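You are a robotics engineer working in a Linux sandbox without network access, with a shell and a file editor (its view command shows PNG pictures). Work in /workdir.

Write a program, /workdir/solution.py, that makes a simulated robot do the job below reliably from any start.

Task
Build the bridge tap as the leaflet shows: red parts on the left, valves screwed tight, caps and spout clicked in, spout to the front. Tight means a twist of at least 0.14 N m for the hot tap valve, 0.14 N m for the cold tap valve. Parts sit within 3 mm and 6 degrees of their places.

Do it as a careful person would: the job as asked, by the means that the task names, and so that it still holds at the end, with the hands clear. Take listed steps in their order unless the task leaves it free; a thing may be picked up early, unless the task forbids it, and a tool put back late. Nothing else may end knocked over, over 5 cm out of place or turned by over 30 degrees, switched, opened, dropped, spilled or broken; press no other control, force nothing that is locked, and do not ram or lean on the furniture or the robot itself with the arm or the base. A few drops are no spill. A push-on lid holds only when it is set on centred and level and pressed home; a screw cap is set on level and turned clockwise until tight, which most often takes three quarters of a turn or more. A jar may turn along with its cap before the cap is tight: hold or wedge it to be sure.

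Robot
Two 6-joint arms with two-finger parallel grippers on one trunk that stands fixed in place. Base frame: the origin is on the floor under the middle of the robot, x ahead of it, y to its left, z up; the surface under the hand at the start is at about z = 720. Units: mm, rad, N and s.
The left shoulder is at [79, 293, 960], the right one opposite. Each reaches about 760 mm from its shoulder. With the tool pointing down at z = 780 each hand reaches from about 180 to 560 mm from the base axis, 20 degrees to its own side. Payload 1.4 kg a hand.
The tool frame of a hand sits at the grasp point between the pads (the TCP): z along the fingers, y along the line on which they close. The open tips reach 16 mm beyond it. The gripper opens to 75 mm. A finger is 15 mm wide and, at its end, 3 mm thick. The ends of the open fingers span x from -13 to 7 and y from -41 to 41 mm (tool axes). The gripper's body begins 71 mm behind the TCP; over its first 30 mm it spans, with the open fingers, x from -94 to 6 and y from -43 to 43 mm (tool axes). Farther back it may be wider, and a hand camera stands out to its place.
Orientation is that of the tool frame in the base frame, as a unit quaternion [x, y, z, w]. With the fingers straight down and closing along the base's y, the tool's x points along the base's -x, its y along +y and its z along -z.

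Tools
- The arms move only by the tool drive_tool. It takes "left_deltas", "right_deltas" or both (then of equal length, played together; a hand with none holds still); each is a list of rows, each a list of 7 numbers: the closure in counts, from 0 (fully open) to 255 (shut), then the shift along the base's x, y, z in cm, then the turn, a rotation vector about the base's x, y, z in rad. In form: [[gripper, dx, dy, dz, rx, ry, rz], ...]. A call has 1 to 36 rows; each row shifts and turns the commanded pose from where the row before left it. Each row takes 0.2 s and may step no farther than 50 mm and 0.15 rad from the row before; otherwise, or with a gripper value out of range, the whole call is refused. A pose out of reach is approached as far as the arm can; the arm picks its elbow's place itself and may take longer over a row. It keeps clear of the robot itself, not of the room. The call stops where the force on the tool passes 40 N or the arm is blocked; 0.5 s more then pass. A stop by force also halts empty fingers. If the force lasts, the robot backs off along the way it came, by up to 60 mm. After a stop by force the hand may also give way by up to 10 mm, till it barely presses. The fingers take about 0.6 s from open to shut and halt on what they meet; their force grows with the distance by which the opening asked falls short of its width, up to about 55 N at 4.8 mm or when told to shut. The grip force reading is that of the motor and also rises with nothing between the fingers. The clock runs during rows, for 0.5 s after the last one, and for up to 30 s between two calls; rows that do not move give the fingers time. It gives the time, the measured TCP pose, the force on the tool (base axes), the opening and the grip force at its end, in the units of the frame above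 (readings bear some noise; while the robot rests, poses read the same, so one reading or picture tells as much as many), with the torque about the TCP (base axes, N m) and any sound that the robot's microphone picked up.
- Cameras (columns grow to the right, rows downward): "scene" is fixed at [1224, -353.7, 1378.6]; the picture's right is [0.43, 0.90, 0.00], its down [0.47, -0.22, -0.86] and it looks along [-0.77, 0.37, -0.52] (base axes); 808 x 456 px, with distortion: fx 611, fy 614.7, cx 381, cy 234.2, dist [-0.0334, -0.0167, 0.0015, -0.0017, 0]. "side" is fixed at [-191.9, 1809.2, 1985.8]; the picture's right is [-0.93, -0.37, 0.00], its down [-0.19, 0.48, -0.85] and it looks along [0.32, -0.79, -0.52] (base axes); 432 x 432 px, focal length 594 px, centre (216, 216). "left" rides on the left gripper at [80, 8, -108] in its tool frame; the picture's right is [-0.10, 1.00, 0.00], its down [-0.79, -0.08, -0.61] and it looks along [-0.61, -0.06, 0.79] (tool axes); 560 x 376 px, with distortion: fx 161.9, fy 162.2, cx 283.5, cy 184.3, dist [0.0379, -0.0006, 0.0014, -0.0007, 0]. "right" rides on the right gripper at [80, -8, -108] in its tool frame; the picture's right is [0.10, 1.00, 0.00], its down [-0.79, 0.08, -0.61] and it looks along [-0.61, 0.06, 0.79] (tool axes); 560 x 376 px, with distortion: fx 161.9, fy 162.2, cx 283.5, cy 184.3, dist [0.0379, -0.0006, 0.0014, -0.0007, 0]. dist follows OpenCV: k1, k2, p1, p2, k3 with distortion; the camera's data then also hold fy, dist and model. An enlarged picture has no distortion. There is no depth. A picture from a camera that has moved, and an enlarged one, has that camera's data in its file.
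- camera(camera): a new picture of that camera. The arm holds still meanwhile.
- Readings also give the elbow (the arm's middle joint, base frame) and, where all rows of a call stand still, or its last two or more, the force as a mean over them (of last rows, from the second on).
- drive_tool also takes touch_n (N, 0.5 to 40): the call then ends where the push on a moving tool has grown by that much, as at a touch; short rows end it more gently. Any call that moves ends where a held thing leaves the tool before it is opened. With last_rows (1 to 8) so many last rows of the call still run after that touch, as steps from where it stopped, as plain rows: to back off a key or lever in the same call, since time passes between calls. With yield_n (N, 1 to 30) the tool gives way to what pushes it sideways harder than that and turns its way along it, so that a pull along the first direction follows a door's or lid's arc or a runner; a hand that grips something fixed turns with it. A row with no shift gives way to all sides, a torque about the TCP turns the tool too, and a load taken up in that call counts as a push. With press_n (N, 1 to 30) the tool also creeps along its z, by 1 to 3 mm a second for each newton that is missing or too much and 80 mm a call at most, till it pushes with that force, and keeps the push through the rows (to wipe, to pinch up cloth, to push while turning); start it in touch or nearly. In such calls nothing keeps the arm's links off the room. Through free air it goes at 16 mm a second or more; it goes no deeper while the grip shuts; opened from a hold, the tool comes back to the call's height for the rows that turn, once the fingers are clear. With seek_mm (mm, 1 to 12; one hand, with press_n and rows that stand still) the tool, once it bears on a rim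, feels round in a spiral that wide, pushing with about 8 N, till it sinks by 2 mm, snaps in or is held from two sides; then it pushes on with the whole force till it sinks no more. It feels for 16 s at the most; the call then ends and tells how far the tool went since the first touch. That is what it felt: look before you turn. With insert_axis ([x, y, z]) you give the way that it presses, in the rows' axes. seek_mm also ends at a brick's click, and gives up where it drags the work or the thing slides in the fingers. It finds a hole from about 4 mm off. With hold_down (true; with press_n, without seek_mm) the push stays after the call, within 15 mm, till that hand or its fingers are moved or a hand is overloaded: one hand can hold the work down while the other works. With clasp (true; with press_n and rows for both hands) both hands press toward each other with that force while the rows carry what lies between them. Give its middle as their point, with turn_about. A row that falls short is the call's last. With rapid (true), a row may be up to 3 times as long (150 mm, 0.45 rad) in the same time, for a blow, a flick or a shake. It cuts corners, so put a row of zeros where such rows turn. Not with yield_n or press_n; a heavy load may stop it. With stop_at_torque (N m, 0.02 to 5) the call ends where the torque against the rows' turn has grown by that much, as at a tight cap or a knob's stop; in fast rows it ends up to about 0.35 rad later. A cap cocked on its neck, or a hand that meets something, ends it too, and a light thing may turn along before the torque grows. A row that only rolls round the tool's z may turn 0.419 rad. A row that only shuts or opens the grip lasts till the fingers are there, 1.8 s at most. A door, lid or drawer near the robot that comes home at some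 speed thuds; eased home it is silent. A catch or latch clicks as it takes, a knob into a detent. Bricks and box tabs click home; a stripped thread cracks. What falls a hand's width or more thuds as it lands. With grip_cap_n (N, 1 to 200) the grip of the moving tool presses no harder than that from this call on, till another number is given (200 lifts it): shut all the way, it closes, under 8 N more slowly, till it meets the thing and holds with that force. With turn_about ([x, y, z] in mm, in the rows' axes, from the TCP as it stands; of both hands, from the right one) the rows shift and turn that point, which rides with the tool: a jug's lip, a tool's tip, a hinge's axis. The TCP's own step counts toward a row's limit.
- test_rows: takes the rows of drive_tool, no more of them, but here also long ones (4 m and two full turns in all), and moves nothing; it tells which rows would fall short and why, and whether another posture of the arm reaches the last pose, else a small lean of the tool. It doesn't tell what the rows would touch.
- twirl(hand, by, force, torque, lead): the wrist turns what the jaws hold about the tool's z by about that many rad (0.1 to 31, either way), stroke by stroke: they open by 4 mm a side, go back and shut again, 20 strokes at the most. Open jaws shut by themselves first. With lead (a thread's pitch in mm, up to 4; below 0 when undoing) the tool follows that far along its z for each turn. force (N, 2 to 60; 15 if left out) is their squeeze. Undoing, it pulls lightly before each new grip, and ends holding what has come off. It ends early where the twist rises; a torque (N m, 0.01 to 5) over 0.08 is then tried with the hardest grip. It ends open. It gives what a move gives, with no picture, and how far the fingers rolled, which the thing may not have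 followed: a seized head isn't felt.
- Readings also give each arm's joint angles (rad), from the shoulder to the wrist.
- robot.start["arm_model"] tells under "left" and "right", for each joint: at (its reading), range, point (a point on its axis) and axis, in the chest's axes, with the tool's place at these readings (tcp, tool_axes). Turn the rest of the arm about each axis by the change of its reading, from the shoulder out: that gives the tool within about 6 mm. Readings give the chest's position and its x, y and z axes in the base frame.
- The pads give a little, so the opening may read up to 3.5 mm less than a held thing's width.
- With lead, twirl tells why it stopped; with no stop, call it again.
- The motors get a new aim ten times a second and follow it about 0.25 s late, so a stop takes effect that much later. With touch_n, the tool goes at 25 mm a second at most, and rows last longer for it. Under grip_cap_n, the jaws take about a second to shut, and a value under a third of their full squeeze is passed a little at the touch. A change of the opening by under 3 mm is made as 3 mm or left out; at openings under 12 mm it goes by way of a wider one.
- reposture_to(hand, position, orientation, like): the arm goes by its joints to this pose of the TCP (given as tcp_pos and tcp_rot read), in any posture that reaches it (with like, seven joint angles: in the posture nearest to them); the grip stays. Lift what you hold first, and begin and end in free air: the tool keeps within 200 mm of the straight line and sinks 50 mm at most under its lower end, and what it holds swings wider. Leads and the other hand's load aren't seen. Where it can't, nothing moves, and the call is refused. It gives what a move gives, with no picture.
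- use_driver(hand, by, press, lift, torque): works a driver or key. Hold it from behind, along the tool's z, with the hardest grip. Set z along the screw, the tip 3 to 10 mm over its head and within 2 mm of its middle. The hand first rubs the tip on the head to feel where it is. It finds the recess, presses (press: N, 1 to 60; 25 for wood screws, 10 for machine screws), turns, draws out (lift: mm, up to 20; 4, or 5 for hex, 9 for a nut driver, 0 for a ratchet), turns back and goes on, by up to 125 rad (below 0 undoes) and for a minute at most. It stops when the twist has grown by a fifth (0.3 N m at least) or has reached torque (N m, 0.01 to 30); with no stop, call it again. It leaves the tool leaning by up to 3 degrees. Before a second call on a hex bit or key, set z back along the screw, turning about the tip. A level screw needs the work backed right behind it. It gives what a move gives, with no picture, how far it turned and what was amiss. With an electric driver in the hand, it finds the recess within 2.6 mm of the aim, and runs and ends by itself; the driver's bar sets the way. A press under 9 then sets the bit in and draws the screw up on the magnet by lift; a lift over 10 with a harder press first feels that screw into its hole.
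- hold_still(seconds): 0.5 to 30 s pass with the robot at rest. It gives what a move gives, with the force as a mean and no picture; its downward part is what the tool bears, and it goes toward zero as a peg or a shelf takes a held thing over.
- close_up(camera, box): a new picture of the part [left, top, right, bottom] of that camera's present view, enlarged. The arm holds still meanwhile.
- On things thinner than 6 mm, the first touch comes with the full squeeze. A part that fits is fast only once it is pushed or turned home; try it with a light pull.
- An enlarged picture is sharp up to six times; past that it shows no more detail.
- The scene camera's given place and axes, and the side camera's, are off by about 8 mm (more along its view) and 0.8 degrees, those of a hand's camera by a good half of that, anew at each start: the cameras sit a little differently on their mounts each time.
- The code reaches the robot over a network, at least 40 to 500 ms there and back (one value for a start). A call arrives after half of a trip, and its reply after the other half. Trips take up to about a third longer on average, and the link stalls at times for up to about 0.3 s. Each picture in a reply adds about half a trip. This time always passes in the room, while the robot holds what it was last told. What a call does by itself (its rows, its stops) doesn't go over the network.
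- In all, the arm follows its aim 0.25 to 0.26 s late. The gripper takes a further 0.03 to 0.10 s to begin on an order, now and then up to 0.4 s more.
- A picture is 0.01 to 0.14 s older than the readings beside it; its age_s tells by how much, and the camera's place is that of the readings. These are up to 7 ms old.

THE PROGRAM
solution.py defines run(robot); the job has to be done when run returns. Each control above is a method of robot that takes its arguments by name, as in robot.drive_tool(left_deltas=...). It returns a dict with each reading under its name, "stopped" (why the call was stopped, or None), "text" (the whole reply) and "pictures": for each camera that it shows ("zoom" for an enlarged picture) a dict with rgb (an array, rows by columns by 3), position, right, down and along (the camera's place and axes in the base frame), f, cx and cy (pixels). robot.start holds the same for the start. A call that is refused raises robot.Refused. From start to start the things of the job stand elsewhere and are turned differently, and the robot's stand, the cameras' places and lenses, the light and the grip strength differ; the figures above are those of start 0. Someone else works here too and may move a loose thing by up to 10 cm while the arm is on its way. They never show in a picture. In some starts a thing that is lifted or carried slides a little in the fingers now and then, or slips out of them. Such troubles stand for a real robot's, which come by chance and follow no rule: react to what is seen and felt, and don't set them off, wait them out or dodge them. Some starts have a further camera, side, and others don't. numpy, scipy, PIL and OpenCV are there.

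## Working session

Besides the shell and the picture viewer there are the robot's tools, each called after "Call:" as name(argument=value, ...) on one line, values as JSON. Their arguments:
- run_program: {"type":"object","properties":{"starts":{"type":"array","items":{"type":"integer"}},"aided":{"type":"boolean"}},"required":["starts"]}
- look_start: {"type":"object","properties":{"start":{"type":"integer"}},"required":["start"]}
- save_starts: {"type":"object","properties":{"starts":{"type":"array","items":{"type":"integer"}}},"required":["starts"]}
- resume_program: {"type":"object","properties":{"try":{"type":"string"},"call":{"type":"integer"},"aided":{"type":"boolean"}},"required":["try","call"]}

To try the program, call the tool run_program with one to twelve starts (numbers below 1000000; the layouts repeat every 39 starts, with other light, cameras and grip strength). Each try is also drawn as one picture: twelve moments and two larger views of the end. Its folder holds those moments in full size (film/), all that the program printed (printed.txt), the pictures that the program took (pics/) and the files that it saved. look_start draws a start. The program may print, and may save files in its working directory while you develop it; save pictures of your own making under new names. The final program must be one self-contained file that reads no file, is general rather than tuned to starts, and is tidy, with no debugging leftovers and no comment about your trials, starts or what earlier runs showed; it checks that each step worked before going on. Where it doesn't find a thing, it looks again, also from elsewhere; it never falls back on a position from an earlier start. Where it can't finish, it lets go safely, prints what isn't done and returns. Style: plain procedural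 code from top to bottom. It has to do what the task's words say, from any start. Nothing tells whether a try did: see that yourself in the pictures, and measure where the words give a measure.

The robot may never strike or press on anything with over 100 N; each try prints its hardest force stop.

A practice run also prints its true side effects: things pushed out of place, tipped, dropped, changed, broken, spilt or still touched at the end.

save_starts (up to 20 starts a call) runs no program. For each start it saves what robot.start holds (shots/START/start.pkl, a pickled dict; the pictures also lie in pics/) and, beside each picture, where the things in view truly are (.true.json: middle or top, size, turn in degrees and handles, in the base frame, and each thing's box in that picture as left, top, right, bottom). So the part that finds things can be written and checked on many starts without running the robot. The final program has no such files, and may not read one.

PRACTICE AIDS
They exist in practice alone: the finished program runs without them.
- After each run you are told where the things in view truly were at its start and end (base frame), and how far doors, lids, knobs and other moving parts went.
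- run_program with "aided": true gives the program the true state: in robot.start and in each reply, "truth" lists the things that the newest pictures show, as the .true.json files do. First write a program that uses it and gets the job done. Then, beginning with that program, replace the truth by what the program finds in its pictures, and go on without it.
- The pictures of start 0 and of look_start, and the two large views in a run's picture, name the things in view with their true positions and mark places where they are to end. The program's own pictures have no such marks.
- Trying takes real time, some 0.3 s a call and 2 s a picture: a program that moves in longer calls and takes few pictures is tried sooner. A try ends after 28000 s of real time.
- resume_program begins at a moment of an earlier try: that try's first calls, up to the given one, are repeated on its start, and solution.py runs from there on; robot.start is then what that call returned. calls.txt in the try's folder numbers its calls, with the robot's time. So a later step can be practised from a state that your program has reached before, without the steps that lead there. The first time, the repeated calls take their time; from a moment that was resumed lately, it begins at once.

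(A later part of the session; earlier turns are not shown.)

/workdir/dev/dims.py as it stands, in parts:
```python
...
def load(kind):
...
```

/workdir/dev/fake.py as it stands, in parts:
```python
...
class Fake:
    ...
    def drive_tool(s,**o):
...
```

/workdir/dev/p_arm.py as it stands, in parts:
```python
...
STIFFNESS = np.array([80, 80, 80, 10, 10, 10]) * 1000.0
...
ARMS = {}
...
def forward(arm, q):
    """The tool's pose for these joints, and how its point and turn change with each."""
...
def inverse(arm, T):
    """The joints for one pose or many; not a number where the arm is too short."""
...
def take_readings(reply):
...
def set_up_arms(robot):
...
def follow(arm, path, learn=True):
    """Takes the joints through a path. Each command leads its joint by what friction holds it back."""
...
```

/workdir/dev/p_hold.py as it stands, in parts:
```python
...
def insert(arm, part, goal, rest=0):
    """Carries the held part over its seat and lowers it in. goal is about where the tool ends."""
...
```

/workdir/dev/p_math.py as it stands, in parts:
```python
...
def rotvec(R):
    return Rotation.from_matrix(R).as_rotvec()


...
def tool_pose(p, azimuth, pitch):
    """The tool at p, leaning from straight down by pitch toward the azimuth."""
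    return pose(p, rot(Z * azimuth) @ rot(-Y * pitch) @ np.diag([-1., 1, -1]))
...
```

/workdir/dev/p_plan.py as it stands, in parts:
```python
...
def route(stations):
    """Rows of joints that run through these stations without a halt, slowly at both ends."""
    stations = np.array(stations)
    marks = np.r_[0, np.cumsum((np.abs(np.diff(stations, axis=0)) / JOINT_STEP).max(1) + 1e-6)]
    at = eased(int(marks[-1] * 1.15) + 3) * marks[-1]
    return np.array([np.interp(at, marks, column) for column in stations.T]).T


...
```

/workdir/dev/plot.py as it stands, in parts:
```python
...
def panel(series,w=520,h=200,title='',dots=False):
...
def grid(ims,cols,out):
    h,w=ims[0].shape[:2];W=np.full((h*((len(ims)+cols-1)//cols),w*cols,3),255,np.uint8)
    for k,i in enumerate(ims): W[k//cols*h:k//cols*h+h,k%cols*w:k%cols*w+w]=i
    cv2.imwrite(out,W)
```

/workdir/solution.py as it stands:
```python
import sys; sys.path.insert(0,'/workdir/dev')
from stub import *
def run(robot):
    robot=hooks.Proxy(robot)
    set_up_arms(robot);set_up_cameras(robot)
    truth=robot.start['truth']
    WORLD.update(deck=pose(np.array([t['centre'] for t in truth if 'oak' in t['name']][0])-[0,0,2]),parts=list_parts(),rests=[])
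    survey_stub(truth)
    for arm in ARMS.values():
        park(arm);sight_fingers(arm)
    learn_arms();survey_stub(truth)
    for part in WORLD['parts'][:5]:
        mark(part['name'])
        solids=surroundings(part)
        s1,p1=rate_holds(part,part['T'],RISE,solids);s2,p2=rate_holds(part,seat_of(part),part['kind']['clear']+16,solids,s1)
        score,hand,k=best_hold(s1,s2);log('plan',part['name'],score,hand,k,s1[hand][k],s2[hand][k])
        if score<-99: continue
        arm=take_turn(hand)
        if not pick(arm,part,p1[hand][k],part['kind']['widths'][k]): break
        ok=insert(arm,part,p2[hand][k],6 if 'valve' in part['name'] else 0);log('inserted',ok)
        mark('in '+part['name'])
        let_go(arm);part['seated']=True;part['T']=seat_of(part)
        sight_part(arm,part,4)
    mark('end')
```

View /tmp/m.png

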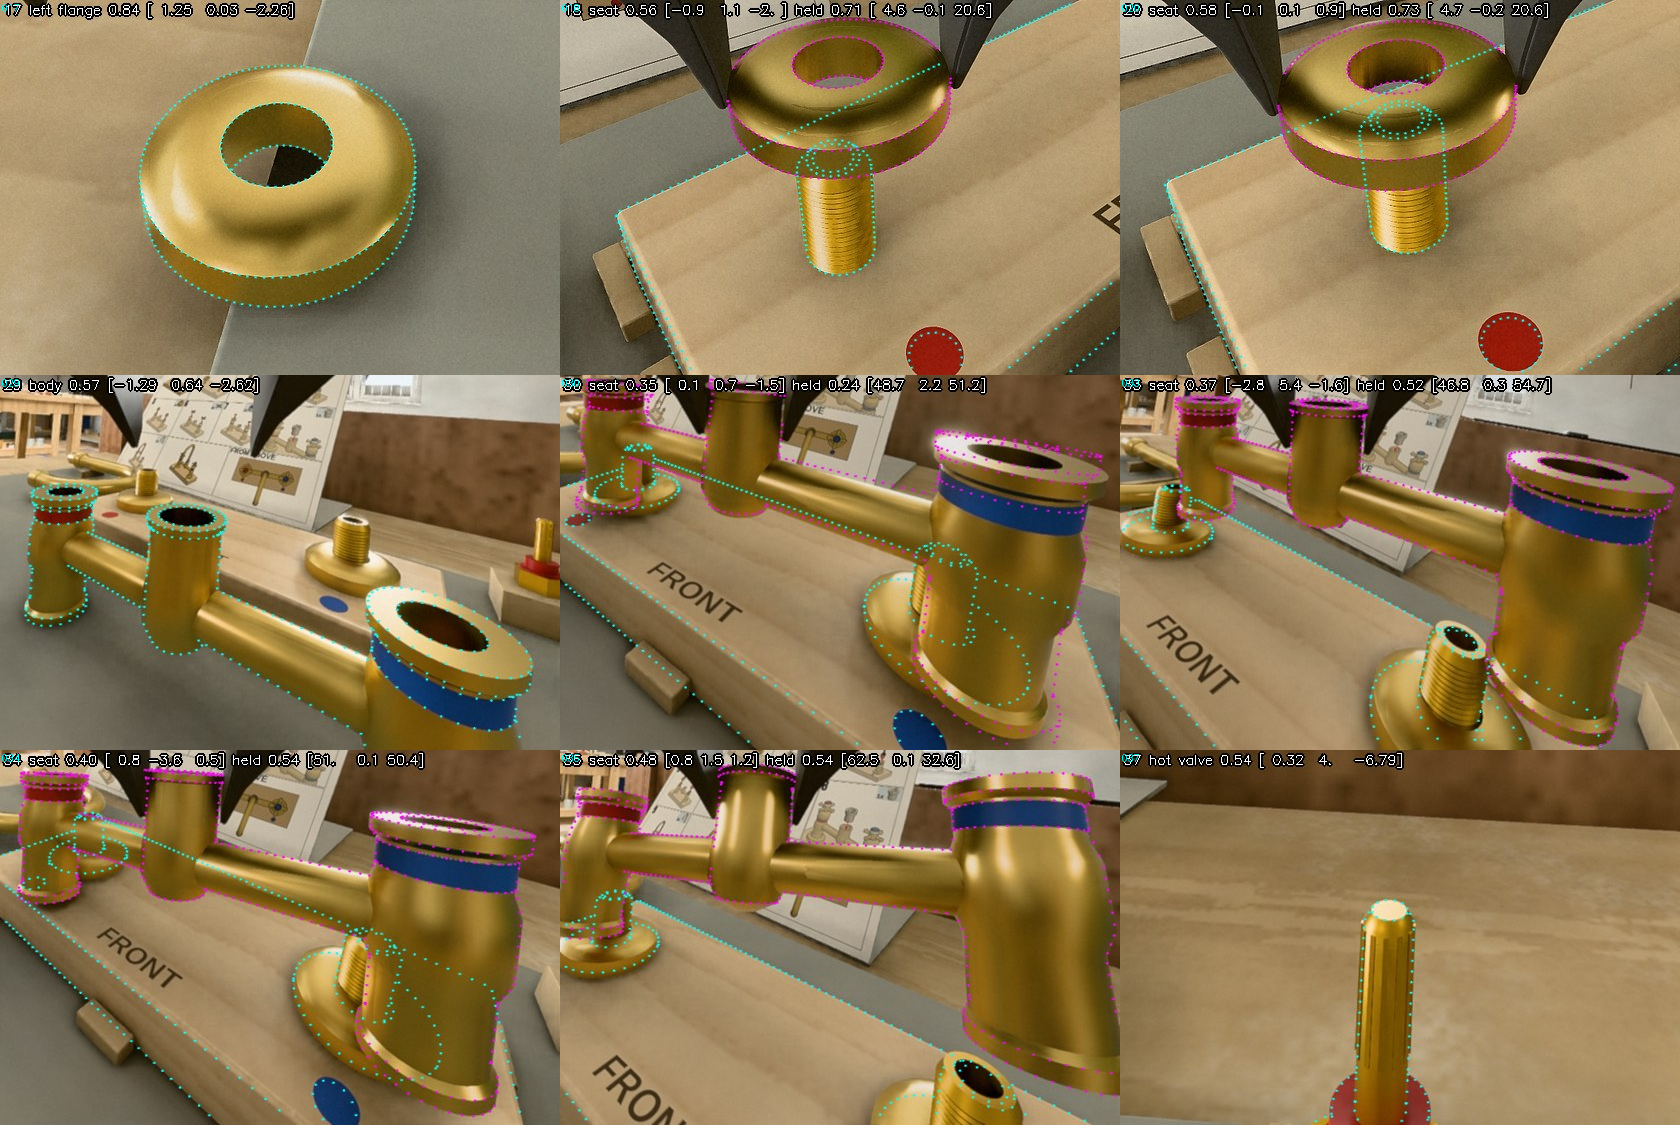

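```bash
cd /workdir/runs/016_start4; ls; sed -n '100,112p' calls.txt | cut -c1-400; ls ../01[0-4]*; cat ../../dev/t3.py ../../dev/t4.py
```

```text
calls.txt
film
film.png
log.txt
m
pics
printed.txt
solution.py
v
100 231.2 s drive_tool
101 232.7 s drive_tool
102 233.0 s close_up
103 234.7 s drive_tool
104 236.3 s drive_tool
105 237.8 s drive_tool
106 239.3 s drive_tool
107 240.8 s drive_tool
108 242.3 s drive_tool
109 243.8 s drive_tool
110 244.0 s close_up
111 245.7 s drive_tool
112 247.2 s drive_tool
../010_start7:
calls.txt
film
film.png
log.pkl
log.txt
pics
printed.txt
solution.py

../011_start3:
calls.txt
film
film.png
log.pkl
log.txt
pics
printed.txt
solution.py

../011_start7:
calls.txt
film
film.png
log.pkl
log.txt
pics
printed.txt
solution.py

../012_start20:
calls.txt
film
film.png
pics
printed.txt
solution.py
steps.pkl

../012_start3:
calls.txt
film
film.png
pics
printed.txt
solution.py
steps.pkl

../012_start7:
calls.txt
film
film.png
pics
printed.txt
solution.py
steps.pkl

../013_start0:
calls.txt
film
film.png
own_0.pkl
own_0.png
own_0_full.png
own_120.pkl
own_120.png
own_120_full.png
own_180.pkl
own_180.png
own_180_full.png
own_255.pkl
own_255.png
own_255_full.png
own_60.pkl
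own_60.png
own_60_full.png
pics
printed.txt
sc_back_0.pkl
sc_back_0.png
sc_back_200.pkl
sc_back_200.png
sc_side2_0.pkl
sc_side2_0.png
sc_side2_200.pkl
sc_side2_200.png
solution.py

../014_start1:
calls.txt
film
film.png
pics
printed.txt
solution.py

../014_start11:
calls.txt
film
film.png
pics
printed.txt
solution.py

../014_start16:
calls.txt
film
film.png
pics
printed.txt
solution.py

../014_start6:
calls.txt
film
film.png
pics
printed.txt
solution.py
import base0 as b,pickle,numpy as np,sys
class Rb: start=pickle.load(open('../shots/0/start.pkl','rb'))
b.setup(Rb);np.set_printoptions(precision=2,suppress=True)
L=[l for l in pickle.load(open(sys.argv[1],'rb')) if l.get('tag')=='rnd']
D=[];Tq=[];Q=[]
for l in L:
    a=b.ARM[l['h']];q,_=b.ik(a,l['p'],l['R'],l['q']);qc,e=b.ik(a,l['cp'],l['cR'],q)
    J=b.fk(a,q)[2].copy();J[:3]/=1000
    D.append(qc-q);Tq.append(J.T@l['F']);Q.append(q)
D=np.array(D);Tq=np.array(Tq);dQ=np.diff(Q,axis=0)
for i in range(6):
    k=np.polyfit(D[:,i],Tq[:,i],1);print(i,'kp,c',k,'res',np.std(Tq[:,i]-np.polyval(k,D[:,i])).round(3),'pos',np.sort(D[1:,i][dQ[:,i]>.005]*1000).round(),'neg',np.sort(D[1:,i][dQ[:,i]<-.005]*1000).round())
from p_arm import *
import pickle
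class R: start=pickle.load(open('../shots/3/start.pkl','rb'))
set_up_arms(R)
for h,a in ARMS.items():
    T=forward(a,a['q'])[0];print(T[:3,3],R.start[h+'_tcp_pos'],Rotation.from_matrix(T[:3,:3]).as_quat().round(4),R.start[h+'_tcp_rot'],inverse(a,T)-a['q'])
rng=np.random.default_rng(0)
Q=rng.uniform([-1,-.3,-1,-2.5,-1.4,-2],[1,1.2,1,-.1,1.4,2],(200,6));T=np.array([forward(a,q)[0] for q in Q]);print((np.abs(inverse(a,T)-Q).max(1)<1e-6).mean())
s=[lathe([(10,0,1),(27,0,1),(27,8,1),(16,12,0),(10,12,1),(10,0,1)]),box(50,60,0,10,0,10)]
print(distance(s,np.array([[0,0,5],[20,0,4],[30,0,4],[55,5,5],[65,5,5.]])),len(skin(s,5)))
```

```bash
cd /workdir/runs/012_start3; cat solution.py; python3 -c "
import pickle,numpy as np
np.set_printoptions(precision=1,suppress=True,linewidth=200)
L=pickle.load(open('steps.pkl','rb'));print(type(L),len(L));print(L[0] if isinstance(L,list) else list(L.keys()))"; cat ../../dev/plot.py ../../dev/dbg.py
```

```text
import sys; sys.path.insert(0,'/workdir/dev')
from base0 import *
def run(robot):
    setup(robot)
    a=ARM['right']
    def line(p,R,n): 
        w=rotvec(R@a['cR'].T);return [(a['cp']+(p-a['cp'])*k/n,rot(w*k/n)@a['cR']) for k in range(1,n+1)]
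    def now():
        q,_=ik(a,a['p'],a['R'],a['q']);return q
    p0=np.array([560,-20,900.]);az=np.arctan2(p0[1]+300,p0[0]-60)
    send(a,line(p0,tool(az,.75),20),grip=255)
    q0=now();rng=np.random.default_rng(1)
    b=np.array([7,33,14,17,13,12])/1e3;bias=np.array([0,0,-8,0,0,0])/1e3
    out=[]
    def P(q): return fk(a,q)[:2]
    send(a,[P(now()+bias)]*2)
    for k in range(180):
        kind='ABC'[k%3]
        q=now();sg=np.where(rng.random(6)<.5+(q0-q)*8,1,-1)
        s=rng.uniform(-3,25 if kind!='C' else 35,6)/1e3*np.array([.6,1,1,1,1,1])
        c=q+bias+sg*(b+s);mid=q+bias+sg*s*(1 if kind!='C' else .5)
        rows={'A':[P(c)]*3,'B':[P(c)]*3+[P(mid)],'C':[P(c),P(mid)]}[kind]
        r=send(a,rows,rapid=False)
        q1=now();p1=a['p']
        send(a,[P(q1+bias)])
        out.append((kind,q,c,q1,now(),r['time_s'],r['stopped']))
    pickle.dump(out,open('steps.pkl','wb'))
<class 'list'> 180
('A', array([0.5, 0.7, 1.3, 0.4, 1.6, 0. ]), array([0.5, 0.6, 1.4, 0.4, 1.6, 0. ]), array([0.5, 0.7, 1.4, 0.4, 1.6, 0. ]), array([0.5, 0.7, 1.4, 0.4, 1.6, 0. ]), 6.9, None)
import numpy as np,cv2
COL=[(200,0,0),(0,0,220),(0,150,0),(160,0,160),(0,140,200),(0,0,0),(120,120,0),(100,100,100)]
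def panel(series,w=520,h=200,title='',dots=False):
    im=np.full((h,w,3),255,np.uint8)
    xs=np.concatenate([s[0] for s in series]);ys=np.concatenate([s[1] for s in series])
    x0,x1,y0,y1=xs.min(),xs.max()+1e-9,ys.min(),ys.max()+1e-9
    f=lambda x,y:np.c_[40+(np.asarray(x)-x0)/(x1-x0)*(w-50),h-16-(np.asarray(y)-y0)/(y1-y0)*(h-32)].round().astype(np.int32)
    for y in np.linspace(y0,y1,5):
        p=f([x0],[y])[0];cv2.line(im,(40,int(p[1])),(w,int(p[1])),(225,225,225));cv2.putText(im,'%.3g'%y,(0,int(p[1])+4),0,.33,(0,0,0))
    for x in np.linspace(x0,x1,5):
        p=f([x],[y0])[0];cv2.putText(im,'%.3g'%x,(int(p[0])-12,h-3),0,.33,(0,0,0))
    for k,(x,y) in enumerate(series):
        p=f(x,y)
        if not dots: cv2.polylines(im,[p],False,COL[k%8],1,cv2.LINE_AA)
        for q in p: cv2.circle(im,(int(q[0]),int(q[1])),1,COL[k%8],-1)
    cv2.putText(im,title,(45,11),0,.4,(0,0,0))
    return im
def grid(ims,cols,out):
    h,w=ims[0].shape[:2];W=np.full((h*((len(ims)+cols-1)//cols),w*cols,3),255,np.uint8)
    for k,i in enumerate(ims): W[k//cols*h:k//cols*h+h,k%cols*w:k%cols*w+w]=i
    cv2.imwrite(out,W)
from p_fit import *
import pickle,glob
def draw(view,items,screens=(),scale=1,gap=3):
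    im=cv2.resize(view['rgb'].astype(np.uint8),None,fx=scale,fy=scale,interpolation=cv2.INTER_CUBIC)
    for k,(sol,T) in enumerate(items):
        p,t=outline(sol,T,view,screens,gap=gap)
        for u,v in (project(view,apply(T,p))[0]+.5)*scale-.5:
            cv2.circle(im,(int(u*16),int(v*16)),10,[(0,255,255),(255,0,255),(0,255,0),(0,0,255)][k%4],-1,cv2.LINE_AA,4)
    return im
def sheet(ims,cols,out,rot=True,labels=None):
    h=max(i.shape[0] for i in ims);w=max(i.shape[1] for i in ims)
    W=np.zeros((h*((len(ims)+cols-1)//cols),w*cols,3),np.uint8)
    for k,i in enumerate(ims):
        i=np.ascontiguousarray(i[::-1,::-1] if rot else i)
        if labels: cv2.putText(i,labels[k],(3,14),0,.45,(0,0,0),3);cv2.putText(i,labels[k],(3,14),0,.45,(255,255,255),1)
        W[(k//cols)*h:(k//cols)*h+i.shape[0],(k%cols)*w:(k%cols)*w+i.shape[1]]=i
    cv2.imwrite(out,W[:,:,::-1])
def crop(im,uv,size):
    x,y=int(uv[0]-size/2),int(uv[1]-size/2)
    return cv2.warpAffine(im,np.float32([[1,0,-x],[0,1,-y]]),(size,size))
```

```bash
cd /workdir/dev; cat > /tmp/a.py <<'E'
import sys;sys.path.insert(0,'/workdir/dev')
import pickle,numpy as np,plot
ims=[]
for s in (3,7):
  L=pickle.load(open('/workdir/runs/012_start%d/steps.pkl'%s,'rb'))
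  for j in (0,1,3,4,5,6)[:6]:
    jj=[0,1,2,3,4,5][(0,1,3,4,5,6).index(j)]
    ser=[]
    for kind in 'ABC':
        A=[l for l in L if l[0]==kind]
        x=np.array([l[2][jj]-l[1][jj] for l in A])*1e3;y=np.array([l[3][jj]-l[1][jj] for l in A])*1e3
        ser.append((x,y))
    ims.append(plot.panel(ser,420,260,'s%d J%d'%(s,jj+1),True))
plot.grid(ims,3,'/tmp/m.png')
E
python3 /tmp/a.py
```

```text
(no output)
```

View /tmp/m.png

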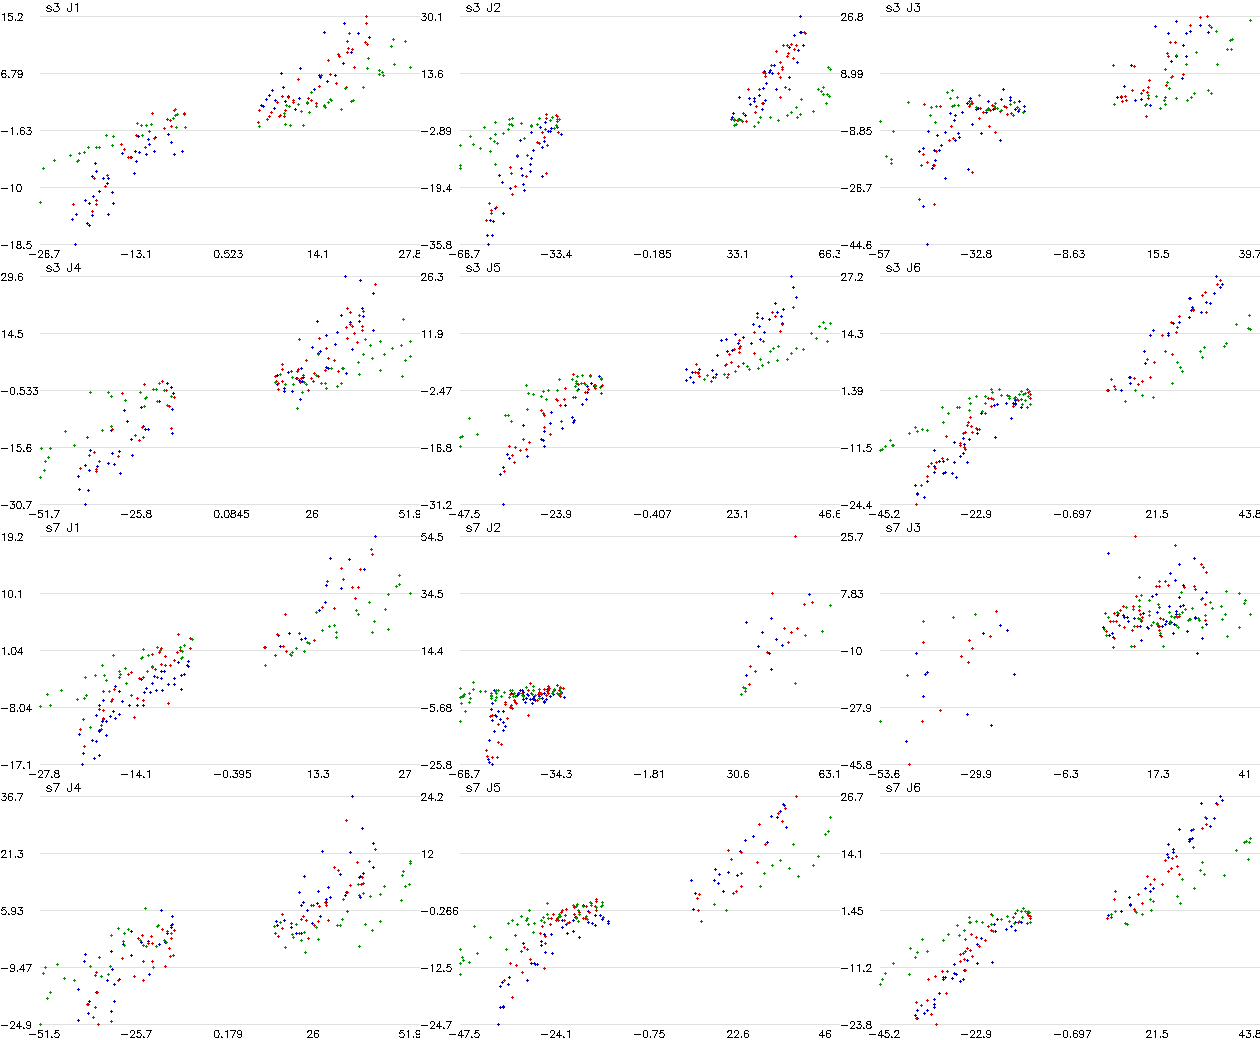

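```bash
cd /workdir; cp solution.py dev/exp_insert.py; cat > solution.py <<'E'
import sys; sys.path.insert(0,'/workdir/dev')
from stub import *
import pickle
def run(robot):
    set_up_arms(robot)
    arm=ARMS['right'];arm['grip']=255
    p0=np.array([560,-20,900.]);az=np.arctan2(p0[1]+300,p0[0]-60)
    q0=inverse(arm,tool_pose(p0,az,.75))
    follow(arm,route([arm['q'],q0]))
    rng=np.random.default_rng(1);out=[]
    b=FRICTION*np.array([1,1,-1.5,1,1,1])
    for k in range(120):
        amp=(1.1,1.4,1.7,2.0)[k%4];kind='AB'[k//4%2] if k<96 else 'C'
        c=q0+rng.uniform(-.012,.012,6)
        if kind=='A': w=[.5,-1,1,-1,1,-1,.93,-.86,.78,-.7,.5,0]
        elif kind=='B': w=[.8*x for x in [1,1,-1,-1,1,1,-1,-1,.9,.9,-.8,-.8,.7,.7,-.6,-.6,0]]
        else: w=[.5,-1,1,-1,1,-1,1,-1,1,-1,1,-1,1,-1,.95,-.9,.85,-.8,.75,-.7,.5,0]
        sg=rng.choice([-1,1]);rows=[];last=arm['aim'];qa=arm['q']
        for x in w:
            T=forward(arm,c+sg*x*amp*b)[0];rows.append([255]+np.r_[(T-last)[:3,3]/10,rotvec(T[:3,:3]@last[:3,:3].T)].tolist());last=T
        arm['aim']=last
        r=take_readings(robot.drive_tool(right_deltas=rows,rapid=True))
        if r['stopped']: arm['aim']=forward(arm,arm['q'])[0]
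        out.append((kind,amp,sg,qa,c,arm['q'],r['time_s'],r['stopped'],r['right_joint angles'],r['right_tcp_pos'],r['right_tcp_rot']))
    pickle.dump(out,open('steps.pkl','wb'))
E
```

```text
(no output)
```

Call:
run_program(starts=[3,7], aided=true)

```text
start 3: the program ran to its end; ended at 467 s after 121 calls; force stops 0; side effects: none; picture: runs/017_start3/film.png
truly, at the start (base frame, mm): deck flange middle [341.0, 222.0, 726.0], turned -173.0 degrees; deck flange middle [437.0, 407.0, 744.0], turned -14.0 degrees; bridge body middle [452.0, -29.0, 777.0], turned -88.0 degrees; valve shroud middle [342.0, -139.0, 732.0], turned 80.0 degrees; cross handle middle [329.0, 51.0, 728.0], turned 11.0 degrees; valve shroud middle [574.0, -197.0, 750.0], turned 28.0 degrees; cross handle middle [395.0, -310.0, 746.0], turned 99.0 degrees; spout bush middle [322.0, 131.0, 737.0], turned 31.0 degrees; hot tap valve middle [655.0, -185.0, 774.0], turned -90.0 degrees; hot index cap middle [420.0, -185.0, 744.0], turned -90.0 degrees; cold tap valve middle [655.0, -250.0, 774.0], turned -90.0 degrees; cold index cap middle [431.0, -229.0, 744.0], turned -73.0 degrees; swan neck spout middle [611.0, 287.0, 760.0], turned 110.0 degrees; oak tap deck middle [560.0, 10.0, 770.0], turned -90.0 degrees; tap kit board middle [540.0, 10.0, 740.0], turned -90.0 degrees
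truly, at the end (base frame, mm): deck flange middle [341.0, 222.0, 726.0], turned -173.0 degrees; deck flange middle [437.0, 407.0, 744.0], turned -14.0 degrees; bridge body middle [452.0, -29.0, 777.0], turned -88.0 degrees; valve shroud middle [342.0, -139.0, 732.0], turned 80.0 degrees; cross handle middle [329.0, 51.0, 728.0], turned 11.0 degrees; valve shroud middle [574.0, -197.0, 750.0], turned 28.0 degrees; cross handle middle [395.0, -310.0, 746.0], turned 99.0 degrees; spout bush middle [322.0, 131.0, 737.0], turned 31.0 degrees; hot tap valve middle [655.0, -185.0, 774.0], turned -90.0 degrees; hot index cap middle [420.0, -185.0, 744.0], turned -90.0 degrees; cold tap valve middle [655.0, -250.0, 774.0], turned -90.0 degrees; cold index cap middle [431.0, -229.0, 744.0], turned -73.0 degrees; swan neck spout middle [611.0, 287.0, 760.0], turned 110.0 degrees; oak tap deck middle [560.0, 10.0, 770.0], turned -90.0 degrees; tap kit board middle [540.0, 10.0, 740.0], turned -90.0 degrees; bridge tap leaflet middle [855.0, 191.0, 853.0], turned -95.0 degrees

start 7: the program ran to its end; ended at 476 s after 121 calls; force stops 0; side effects: none; picture: runs/017_start7/film.png
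truly, at the start (base frame, mm): deck flange middle [352.0, 14.0, 735.0], turned -122.0 degrees; deck flange middle [443.0, 301.0, 744.0], turned -54.0 degrees; bridge body middle [336.0, -106.0, 769.0], turned 150.0 degrees; valve shroud middle [597.0, -313.0, 750.0], turned -123.0 degrees; cross handle middle [519.0, -275.0, 746.0], turned 88.0 degrees; valve shroud middle [349.0, -214.0, 732.0], turned -73.0 degrees; cross handle middle [492.0, -458.0, 746.0], turned -164.0 degrees; spout bush middle [482.0, 158.0, 755.0], turned 119.0 degrees; hot tap valve middle [655.0, -285.0, 774.0], turned -90.0 degrees; hot index cap middle [420.0, -285.0, 744.0], turned -90.0 degrees; cold tap valve middle [655.0, -350.0, 774.0], turned -90.0 degrees; cold index cap middle [424.0, -359.0, 744.0], turned -149.0 degrees; swan neck spout middle [611.0, 187.0, 760.0], turned 111.0 degrees; oak tap deck middle [560.0, -90.0, 770.0], turned -90.0 degrees; tap kit board middle [540.0, -90.0, 740.0], turned -90.0 degrees
truly, at the end (base frame, mm): deck flange middle [352.0, 14.0, 735.0], turned -122.0 degrees; deck flange middle [443.0, 301.0, 744.0], turned -54.0 degrees; bridge body middle [336.0, -106.0, 769.0], turned 150.0 degrees; valve shroud middle [597.0, -313.0, 750.0], turned -123.0 degrees; cross handle middle [519.0, -275.0, 746.0], turned 88.0 degrees; valve shroud middle [349.0, -214.0, 732.0], turned -73.0 degrees; cross handle middle [492.0, -458.0, 746.0], turned -164.0 degrees; spout bush middle [482.0, 158.0, 755.0], turned 119.0 degrees; hot tap valve middle [655.0, -285.0, 774.0], turned -90.0 degrees; hot index cap middle [420.0, -285.0, 744.0], turned -90.0 degrees; cold tap valve middle [655.0, -350.0, 774.0], turned -90.0 degrees; cold index cap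 middle [424.0, -359.0, 744.0], turned -149.0 degrees; swan neck spout middle [611.0, 187.0, 760.0], turned 111.0 degrees; oak tap deck middle [560.0, -90.0, 770.0], turned -90.0 degrees; tap kit board middle [540.0, -90.0, 740.0], turned -90.0 degrees; bridge tap leaflet middle [836.0, 67.0, 853.0], turned -88.0 degrees
```

```bash
cd /workdir/dev; cat > /tmp/a.py <<'E'
import sys;sys.path.insert(0,'/workdir/dev')
import pickle,numpy as np,plot
np.set_printoptions(precision=1,suppress=True,linewidth=200)
for s in (3,7):
  L=pickle.load(open('/workdir/runs/017_start%d/steps.pkl'%s,'rb'))
  print(L[5][8:], [l[7] for l in L if l[7]][:3])
  for kind in 'ABC':
    for amp in (1.1,1.4,1.7,2.0):
        A=[l for l in L[1:] if l[0]==kind and l[1]==amp]
        e=np.array([l[5]-l[4] for l in A])*1e3;sg=np.array([l[2] for l in A]);e0=np.array([l[3]-l[4] for l in A])*1e3
        res=[];ks=[]
        for j in range(6):
            M=np.c_[np.ones(len(A)),sg,e0[:,j]];k=np.linalg.lstsq(M,e[:,j],rcond=None)[0];res.append(np.sqrt(((e[:,j]-M@k)**2).sum()/(len(A)-3)));ks.append(k)
        ks=np.array(ks)
        print(s,kind,amp,'mean',e.mean(0),'res',np.array(res),'phase',ks[:,1],'mem',(ks[:,2]*10).round())
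E
python3 /tmp/a.py
```

```text
([0.515, 0.733, 0.0, 1.304, 0.367, 1.571, 0.002], [557.0, -18.0, 892.1], [-0.238, 0.902, 0.093, 0.348]) []
3 A 1.1 mean [ 0.2  1.6  5.7  2.  -3.5  0.2] res [2.1 0.6 2.8 2.7 1.  1. ] phase [ 0.5  0.  -1.6  0.5 -0.1 -0.2] mem [4. 9. 2. 4. 6. 6.]
3 A 1.4 mean [ 1.8  5.6  7.1 -0.6 -1.   1. ] res [1.9 0.8 4.  2.7 1.9 1.5] phase [-0.  -0.   0.6  0.2  0.3 -0. ] mem [ 3. 10.  2.  2.  5.  5.]
3 A 1.7 mean [ 0.3  3.5  5.6  0.8 -2.6  0.7] res [1.5 2.9 3.3 4.1 1.6 0.7] phase [ 0.1 -0.1 -1.  -0.1  0.4  0.1] mem [3. 6. 7. 4. 6. 4.]
3 A 2.0 mean [ 1.5  5.2  6.4  0.  -0.7 -0.7] res [2.1 0.9 5.5 4.5 2.  1.4] phase [-0.6 -0.4  1.7 -0.9 -0.  -0.8] mem [2. 9. 5. 2. 4. 3.]
3 B 1.1 mean [ 0.2  0.6  6.6  0.5 -2.3 -0.1] res [1.3 3.2 8.6 4.6 1.8 1.5] phase [ 0.2  1.4 -1.8  1.6  0.1 -0.3] mem [0. 6. 3. 2. 5. 2.]
3 B 1.4 mean [ 1.   4.4  3.1  2.5 -0.5  0.3] res [1.2 2.8 4.  2.9 1.1 1.1] phase [-0.2  1.5 -1.5 -0.2 -0.1 -0.5] mem [1. 3. 0. 1. 2. 1.]
3 B 1.7 mean [ 0.6  3.9  5.2  1.3  0.1 -0.3] res [0.6 4.9 8.3 3.3 1.2 2. ] phase [-0.7  0.8  0.8  0.7  0.2  0.1] mem [ 0. -1.  2.  3. -0.  1.]
3 B 2.0 mean [ 0.4  3.9  4.9  1.7 -0.8 -0.4] res [1.3 5.7 9.9 5.9 1.1 1.7] phase [ 0.3 -0.2  1.2 -1.  -1.2 -0.2] mem [-0. -0. -1.  1. -0.  1.]
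3 C 1.1 mean [ 0.2  2.4  9.   6.  -4.4 -2.4] res [1.8 0.2 2.7 2.2 1.7 0.9] phase [ 0.5 -0.5 -0.8 -1.  -0.3 -0.2] mem [3. 8. 5. 4. 5. 4.]
3 C 1.4 mean [ 2.2 -0.4  5.9  1.7 -4.1 -0.6] res [1.  1.1 3.6 1.  0.9 0.8] phase [-1.2  0.3  0.9 -2.4  1.  -0.8] mem [ 3. 10.  1.  7.  6.  3.]
3 C 1.7 mean [ 2.8  3.7  6.6  0.6 -4.4 -0.4] res [1.3 1.2 6.2 3.4 1.8 1.1] phase [ 0.8 -0.6 -2.   1.2  0.9 -0.2] mem [ 2.  7. -0. -2.  3.  3.]
3 C 2.0 mean [ 0.5 -0.3 12.3 -0.9 -0.8  0.9] res [2.1 0.8 6.2 2.4 0.6 1.4] phase [ 0.3  0.4  0.9 -0.9 -0.9  0.7] mem [1. 4. 0. 1. 4. 1.]
([0.518, 0.73, 0.0, 1.304, 0.368, 1.571, 0.002], [556.7, -16.9, 894.1], [-0.238, 0.902, 0.093, 0.349]) []
7 A 1.1 mean [ 1.5 -0.3  9.3 -1.4 -4.4 -0.3] res [1.7 1.8 5.9 3.2 1.  1.4] phase [ 1.   0.1  0.1  0.1 -0.1 -0.6] mem [3. 9. 2. 4. 8. 6.]
7 A 1.4 mean [ 0.8  3.1  9.8 -3.1 -1.4  1. ] res [2.2 1.7 6.2 3.3 2.2 1.1] phase [ 0.8 -0.9  1.5  1.5  0.  -0.7] mem [ 2.  8. -1. -1.  5.  5.]
7 A 1.7 mean [ 0.3  2.3  7.9 -1.8 -3.4  1.2] res [1.4 1.5 9.2 5.2 1.1 1.7] phase [ 0.9  0.4  1.9 -1.2 -0.1 -0.3] mem [ 4.  8. -0.  4.  6.  3.]
7 A 2.0 mean [ 0.   3.  10.1 -1.9 -0.4 -0.8] res [ 2.4  4.6 12.   6.   1.3  2. ] phase [-0.2 -0.2 -4.1  1.7 -0.9 -0.7] mem [0. 5. 1. 5. 4. 3.]
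7 B 1.1 mean [ 0.3 -0.5  9.5 -2.3 -2.8 -0. ] res [1.9 2.9 6.4 1.9 1.2 1.3] phase [ 0.6 -1.3  3.5 -0.2 -0.7 -0.4] mem [-0.  7.  4.  2.  5.  1.]
7 B 1.4 mean [ 1.3  3.4  8.1 -2.  -2.4 -0.2] res [1.5 4.6 8.1 5.8 1.7 1.8] phase [ 0.5 -0.   0.5 -2.1  0.  -0.8] mem [-0. -1.  4.  1.  3.  1.]
7 B 1.7 mean [ 1.6  4.1  7.3 -0.9 -2.  -0.8] res [ 1.9  7.6 11.   6.3  1.7  2.7] phase [ 0.4  0.5  2.3 -1.4 -1.2 -1.9] mem [-0.  4. -3.  1. -0. -1.]
7 B 2.0 mean [ 1.2  0.9  6.4  0.2 -1.6 -0.5] res [ 3.3  6.8 13.4  7.8  3.   2. ] phase [ 0.6  5.1 -6.9  0.2 -1.1 -1.7] mem [-1. -2.  0.  3. -0. -0.]
7 C 1.1 mean [ 1.1  1.9  8.5  1.2 -5.6 -3. ] res [1.9 0.2 3.3 1.  1.8 1.3] phase [-0.3 -0.4 -1.7 -3.1 -1.  -1. ] mem [ 2.  9. -4.  2.  6.  3.]
7 C 1.4 mean [ 2.1 -0.5 10.3 -0.4 -4.3 -0.1] res [2.1 2.2 6.7 1.3 2.4 1.3] phase [-0.4 -0.4  2.7 -5.3  3.5  0.8] mem [1. 8. 1. 7. 3. 6.]
7 C 1.7 mean [ 3.   3.4  5.3  1.4 -5.9 -0.6] res [2.1 3.2 2.9 3.3 1.8 1.6] phase [ 1.   1.3 -7.3  3.9 -1.4 -0.5] mem [ 1.  5. -0.  1.  4.  1.]
7 C 2.0 mean [ 1.6 -0.6  8.4 -1.3 -1.8  0.3] res [1.7 2.1 7.8 5.5 1.9 1.5] phase [ -0.1  -0.1 -10.7   4.8  -0.4   0.1] mem [-1.  5. -2.  1.  4.  3.]
```

```bash
cd /workdir/dev; cat > /tmp/a.py <<'E'
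import sys;sys.path.insert(0,'/workdir/dev')
import pickle,numpy as np,plot
from p_arm import *
np.set_printoptions(precision=1,suppress=True,linewidth=200)
arm=dict(hub=np.array([60,-300,960.]))
ims=[]
for s in (3,7):
  L=pickle.load(open('/workdir/runs/017_start%d/steps.pkl'%s,'rb'))
  A=[l for l in L[1:] if l[0]=='B']
  e=np.array([l[5]-l[4] for l in A])*1e3
  print(np.corrcoef(e.T).round(2)*10);print(e.std(0))
  J=forward(arm,A[0][5])[1];c=e@J.T;c[:,:3]/=1e3;print('cart',c.std(0))
  e=np.array([l[5]-l[4] for l in L[1:]])*1e3
  ims.append(plot.panel([(np.arange(len(e)),e[:,j]) for j in (1,2,3)],1200,300))
  q=np.array([l[5] for l in L[1:]])*1e3
  ims.append(plot.panel([(q[:,j]-q[:,j].mean(),e[:,j]) for j in (1,2,3)],1200,200,dots=True))
plot.grid([cv2.resize(i,(1200,260)) for i in ims],1,'/tmp/m.png')
E
python3 /tmp/a.py
```

```text
[[10.   0.6 -0.5  1.  -3.2 -2.1]
 [ 0.6 10.  -6.6  4.5  1.8 -0.2]
 [-0.5 -6.6 10.  -8.2 -1.  -2. ]
 [ 1.   4.5 -8.2 10.  -0.1  1.9]
 [-3.2  1.8 -1.  -0.1 10.   2.1]
 [-2.1 -0.2 -2.   1.9  2.1 10. ]]
[1.2 4.7 7.5 4.3 2.4 2.1]
cart [1.  0.9 2.  2.4 3.7 2.3]
[[10.   2.3 -0.1 -0.4 -5.2 -5.8]
 [ 2.3 10.  -5.5  3.4 -2.3 -1.3]
 [-0.1 -5.5 10.  -8.1  2.   0.2]
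 [-0.4  3.4 -8.1 10.  -1.4  0.2]
 [-5.2 -2.3  2.  -1.4 10.   4.8]
 [-5.8 -1.3  0.2  0.2  4.8 10. ]]
[ 2.2  6.8 10.4  5.8  2.9  2.4]
cart [1.6 1.2 3.3 3.5 5.5 2.5]
```

View /tmp/m.png

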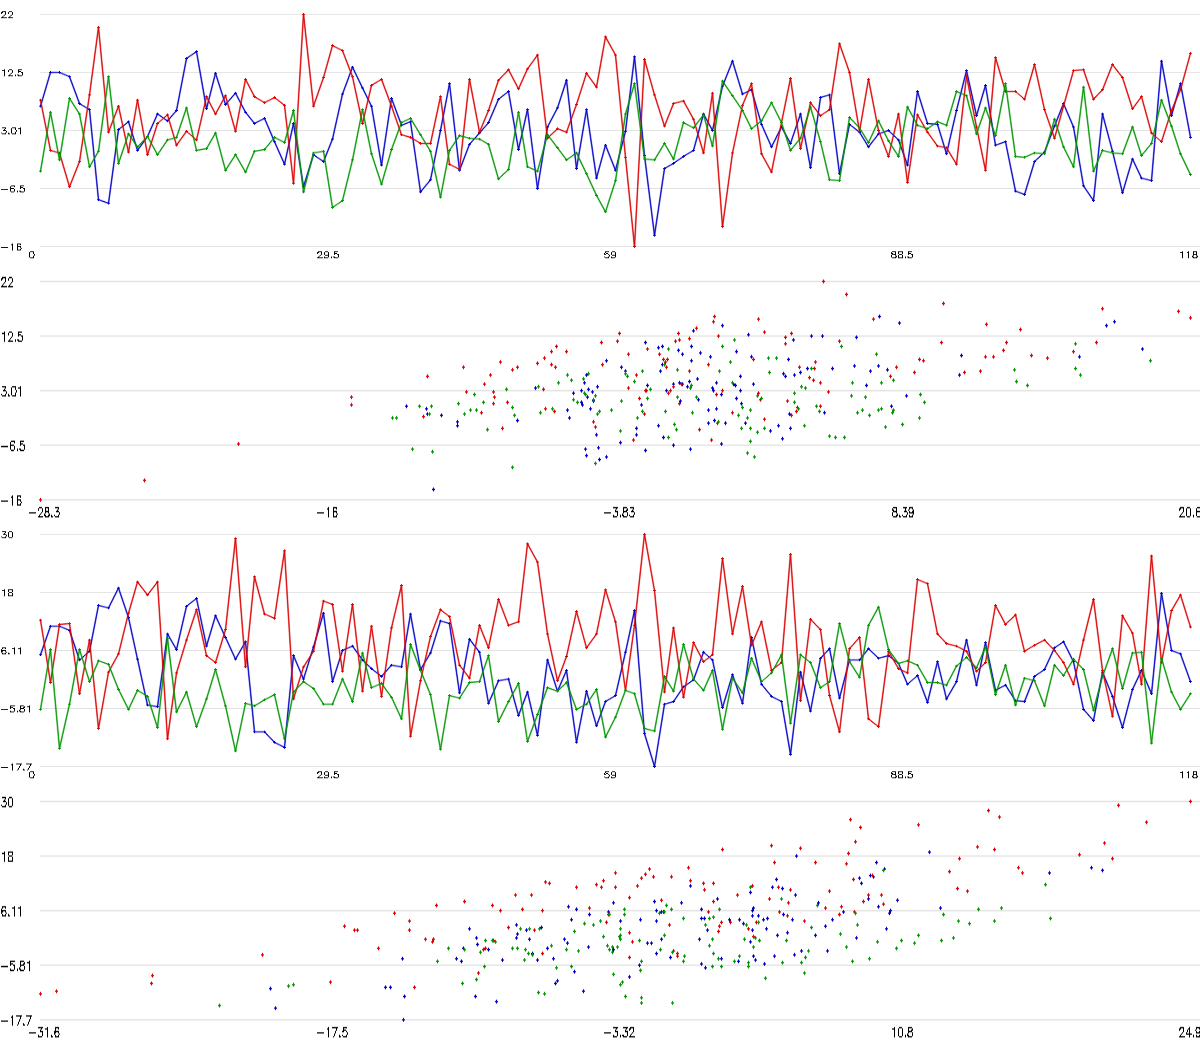

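```bash
cd /workdir; cat > solution.py <<'E'
import sys; sys.path.insert(0,'/workdir/dev')
from stub import *
import pickle
def run(robot):
    set_up_arms(robot)
    arm=ARMS['right'];arm['grip']=255
    p0=np.array([560,-20,900.]);az=np.arctan2(p0[1]+300,p0[0]-60)
    q0=inverse(arm,tool_pose(p0,az,.75))
    follow(arm,route([arm['q'],q0]))
    out=[]
    z=[255,0,0,0,0,0,0]
    def up(d): return [255,0,0,d,0,0,0]
    def rz(d): return [255,0,0,0,0,0,d]
    tests=dict(zero1=[z],zero3=[z]*3,tiny=[up(.001),up(-.001)],mm=[up(.1),up(-.1)],mm3=[up(.3),up(-.3)],mm3z=[up(.3),up(-.3),z,z],many=[up(.1),up(-.1)]*5,turn=[rz(.005),rz(-.005)],big=[up(1.),up(-1.)])
    for name,rows in tests.items():
        for k in range(14):
            r=take_readings(robot.drive_tool(right_deltas=rows))
            out.append((name,inverse(arm,arm['aim']),arm['q'],arm['force'],r['time_s'],r['text']))
    for k in range(14):
        r=take_readings(robot.hold_still(seconds=.5))
        out.append(('hold',inverse(arm,arm['aim']),arm['q'],arm['force'],r['time_s'],r['text']))
    pickle.dump(out,open('steps.pkl','wb'))
E
cat > /tmp/a.py <<'E'
import sys;sys.path.insert(0,'/workdir/dev')
import pickle,numpy as np,plot
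from p_arm import *
np.set_printoptions(precision=1,suppress=True,linewidth=200)
arm=dict(hub=np.array([60,-300,960.]))
L=pickle.load(open(sys.argv[1],'rb'))
for name in dict.fromkeys(l[0] for l in L):
    A=[l for l in L if l[0]==name]
    D=[];C=[]
    for l in A:
        J=forward(arm,l[2])[1];tau=J.T@(l[3]*[1,1,1,1e3,1e3,1e3]);d=l[2]-tau/STIFFNESS-l[1];D.append(d*1e3);C.append(J@d*[1,1,1,1e3,1e3,1e3])
    print(name,'mean',np.mean(D,0),'sd',np.std(D,0),'cart sd',np.std(C,0),'q sd',np.std([l[2] for l in A],0)*1e3)
print(L[20][5])
E
```

```text
(no output)
```

Call:
run_program(starts=[7], aided=true)

```text
start 7: the program ran to its end; ended at 191 s after 141 calls; force stops 0; side effects: none; picture: runs/018_start7/film.png
truly, at the start (base frame, mm): deck flange middle [352.0, 14.0, 735.0], turned -122.0 degrees; deck flange middle [443.0, 301.0, 744.0], turned -54.0 degrees; bridge body middle [336.0, -106.0, 769.0], turned 150.0 degrees; valve shroud middle [597.0, -313.0, 750.0], turned -123.0 degrees; cross handle middle [519.0, -275.0, 746.0], turned 88.0 degrees; valve shroud middle [349.0, -214.0, 732.0], turned -73.0 degrees; cross handle middle [492.0, -458.0, 746.0], turned -164.0 degrees; spout bush middle [482.0, 158.0, 755.0], turned 119.0 degrees; hot tap valve middle [655.0, -285.0, 774.0], turned -90.0 degrees; hot index cap middle [420.0, -285.0, 744.0], turned -90.0 degrees; cold tap valve middle [655.0, -350.0, 774.0], turned -90.0 degrees; cold index cap middle [424.0, -359.0, 744.0], turned -149.0 degrees; swan neck spout middle [611.0, 187.0, 760.0], turned 111.0 degrees; oak tap deck middle [560.0, -90.0, 770.0], turned -90.0 degrees; tap kit board middle [540.0, -90.0, 740.0], turned -90.0 degrees
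truly, at the end (base frame, mm): deck flange middle [352.0, 14.0, 735.0], turned -122.0 degrees; deck flange middle [443.0, 301.0, 744.0], turned -54.0 degrees; bridge body middle [336.0, -106.0, 769.0], turned 150.0 degrees; valve shroud middle [597.0, -313.0, 750.0], turned -123.0 degrees; cross handle middle [519.0, -275.0, 746.0], turned 88.0 degrees; valve shroud middle [349.0, -214.0, 732.0], turned -73.0 degrees; cross handle middle [492.0, -458.0, 746.0], turned -164.0 degrees; spout bush middle [482.0, 158.0, 755.0], turned 119.0 degrees; hot tap valve middle [655.0, -285.0, 774.0], turned -90.0 degrees; hot index cap middle [420.0, -285.0, 744.0], turned -90.0 degrees; cold tap valve middle [655.0, -350.0, 774.0], turned -90.0 degrees; cold index cap middle [424.0, -359.0, 744.0], turned -149.0 degrees; swan neck spout middle [611.0, 187.0, 760.0], turned 111.0 degrees; oak tap deck middle [560.0, -90.0, 770.0], turned -90.0 degrees; tap kit board middle [540.0, -90.0, 740.0], turned -90.0 degrees; bridge tap leaflet middle [836.0, 67.0, 853.0], turned -88.0 degrees
```

```bash
cd /workdir; python3 /tmp/a.py runs/018_start7/steps.pkl
```

```text
zero1 mean [ 1.1  8.   4.5 45.8 -4.1 -1.9] sd [ 3.8  3.8  3.4 14.3  8.6  3.1] cart sd [ 4.3  3.4  5.2 10.7 19.9  8.2] q sd [0.1 0.2 0.4 0.2 0.  0. ]
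zero3 mean [ 0.5  4.7  3.4 31.6 -6.2 -0.8] sd [ 2.4  4.6  3.2 11.7  6.1  2.8] cart sd [ 2.7  3.3  5.1 12.5 15.1  5.2] q sd [0.  0.2 0.5 0.2 0.  0. ]
tiny mean [ 1.3  4.8  4.3 27.1 -4.8 -1.5] sd [ 2.5  4.1  3.5 15.   5.4  2.5] cart sd [ 3.8  2.8  5.3 11.4 19.3  5. ] q sd [0.2 0.3 0.5 0.4 0.1 0. ]
mm mean [ 0.9  4.8  5.6 25.2 -5.2 -0.7] sd [ 3.4  3.2  3.7 19.3  7.8  4.6] cart sd [ 4.   4.6  5.4 16.4 21.1  6.3] q sd [0.4 0.3 0.6 0.4 0.1 1. ]
mm3 mean [ -1.    4.3   7.4  23.9 -10.7   1. ] sd [ 4.6  3.2  3.5 18.8 10.   3.6] cart sd [ 5.4  3.7  5.  11.3 23.2  9.6] q sd [0.8 0.3 0.4 0.4 0.1 0.9]
mm3z mean [ 1.   1.2  6.5 21.4 -6.6  1.5] sd [ 2.   4.3  5.3 24.8  5.   2.7] cart sd [ 5.7  3.9  7.3 17.4 29.   4.1] q sd [0.4 0.3 0.3 0.1 0.2 0. ]
many mean [-0.3  1.4  5.6 10.7 -7.8  0. ] sd [ 4.1  3.5  3.7 24.5 10.   2.7] cart sd [ 6.   4.   5.4 14.8 26.2  9.5] q sd [0.6 0.2 0.3 0.2 0.1 0. ]
turn mean [ 0.4  0.5  7.1 13.4 -5.7  0.6] sd [ 3.8  3.   3.7 22.5  9.7  2.7] cart sd [ 5.8  3.6  5.5 13.5 25.7  9.3] q sd [0.4 0.2 0.3 0.3 0.1 0. ]
big mean [ 0.4  1.4  8.9 24.6 -6.7  0.5] sd [ 4.   3.8  5.9 32.2  9.2  3.9] cart sd [ 7.9  4.6  8.3 20.4 36.8  8.5] q sd [0.6 0.2 0.1 0.1 0.1 0. ]
hold mean [ 0.5  0.6  7.4 14.4 -4.9  0.7] sd [ 3.5  3.7  2.9 12.4  7.9  2.9] cart sd [ 3.7  3.   4.3  9.3 16.2  7.8] q sd [0.  0.1 0.  0.  0.  0. ]
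time_s: 26.7
left_tcp_pos: [271.5, 27.1, 964.3]
left_tcp_rot: [0.007, 1.0, 0.0, 0.005]
left_contact_force: [-0.8, 0.3, 1.3]
left_mean force: [0.1, 0.17, 0.09]
left_torque: [0.02, 0.02, 0.03]
left_finger_gap: 75.1
left_gripper_force: 0.1
left_joint angles: [0.824, 0.389, 0.0, 1.417, 1.326, 1.58, 0.81]
left_elbow: [141.9, 212.1, 1204.0]
right_tcp_pos: [561.6, -19.5, 900.2]
right_tcp_rot: [-0.234, 0.9, 0.091, 0.356]
right_contact_force: [1.6, 0.7, -0.1]
right_mean force: [1.26, 0.87, 0.0]
right_torque: [0.01, 0.01, 0.01]
right_finger_gap: 0.0
right_gripper_force: 44.5
right_joint angles: [0.511, 0.728, 0.0, 1.288, 0.374, 1.576, 0.002]
right_elbow: [231.0, -204.2, 1156.9]
right joints allow a turn about the tool's z of: [2.094, -0.698]
chest position: [-0.0, 0.2, 959.9]
chest axes: [[1.0, 0.0, 0.0], [0.0, 1.0, 0.0], [0.0, 0.0, 1.0]]
```

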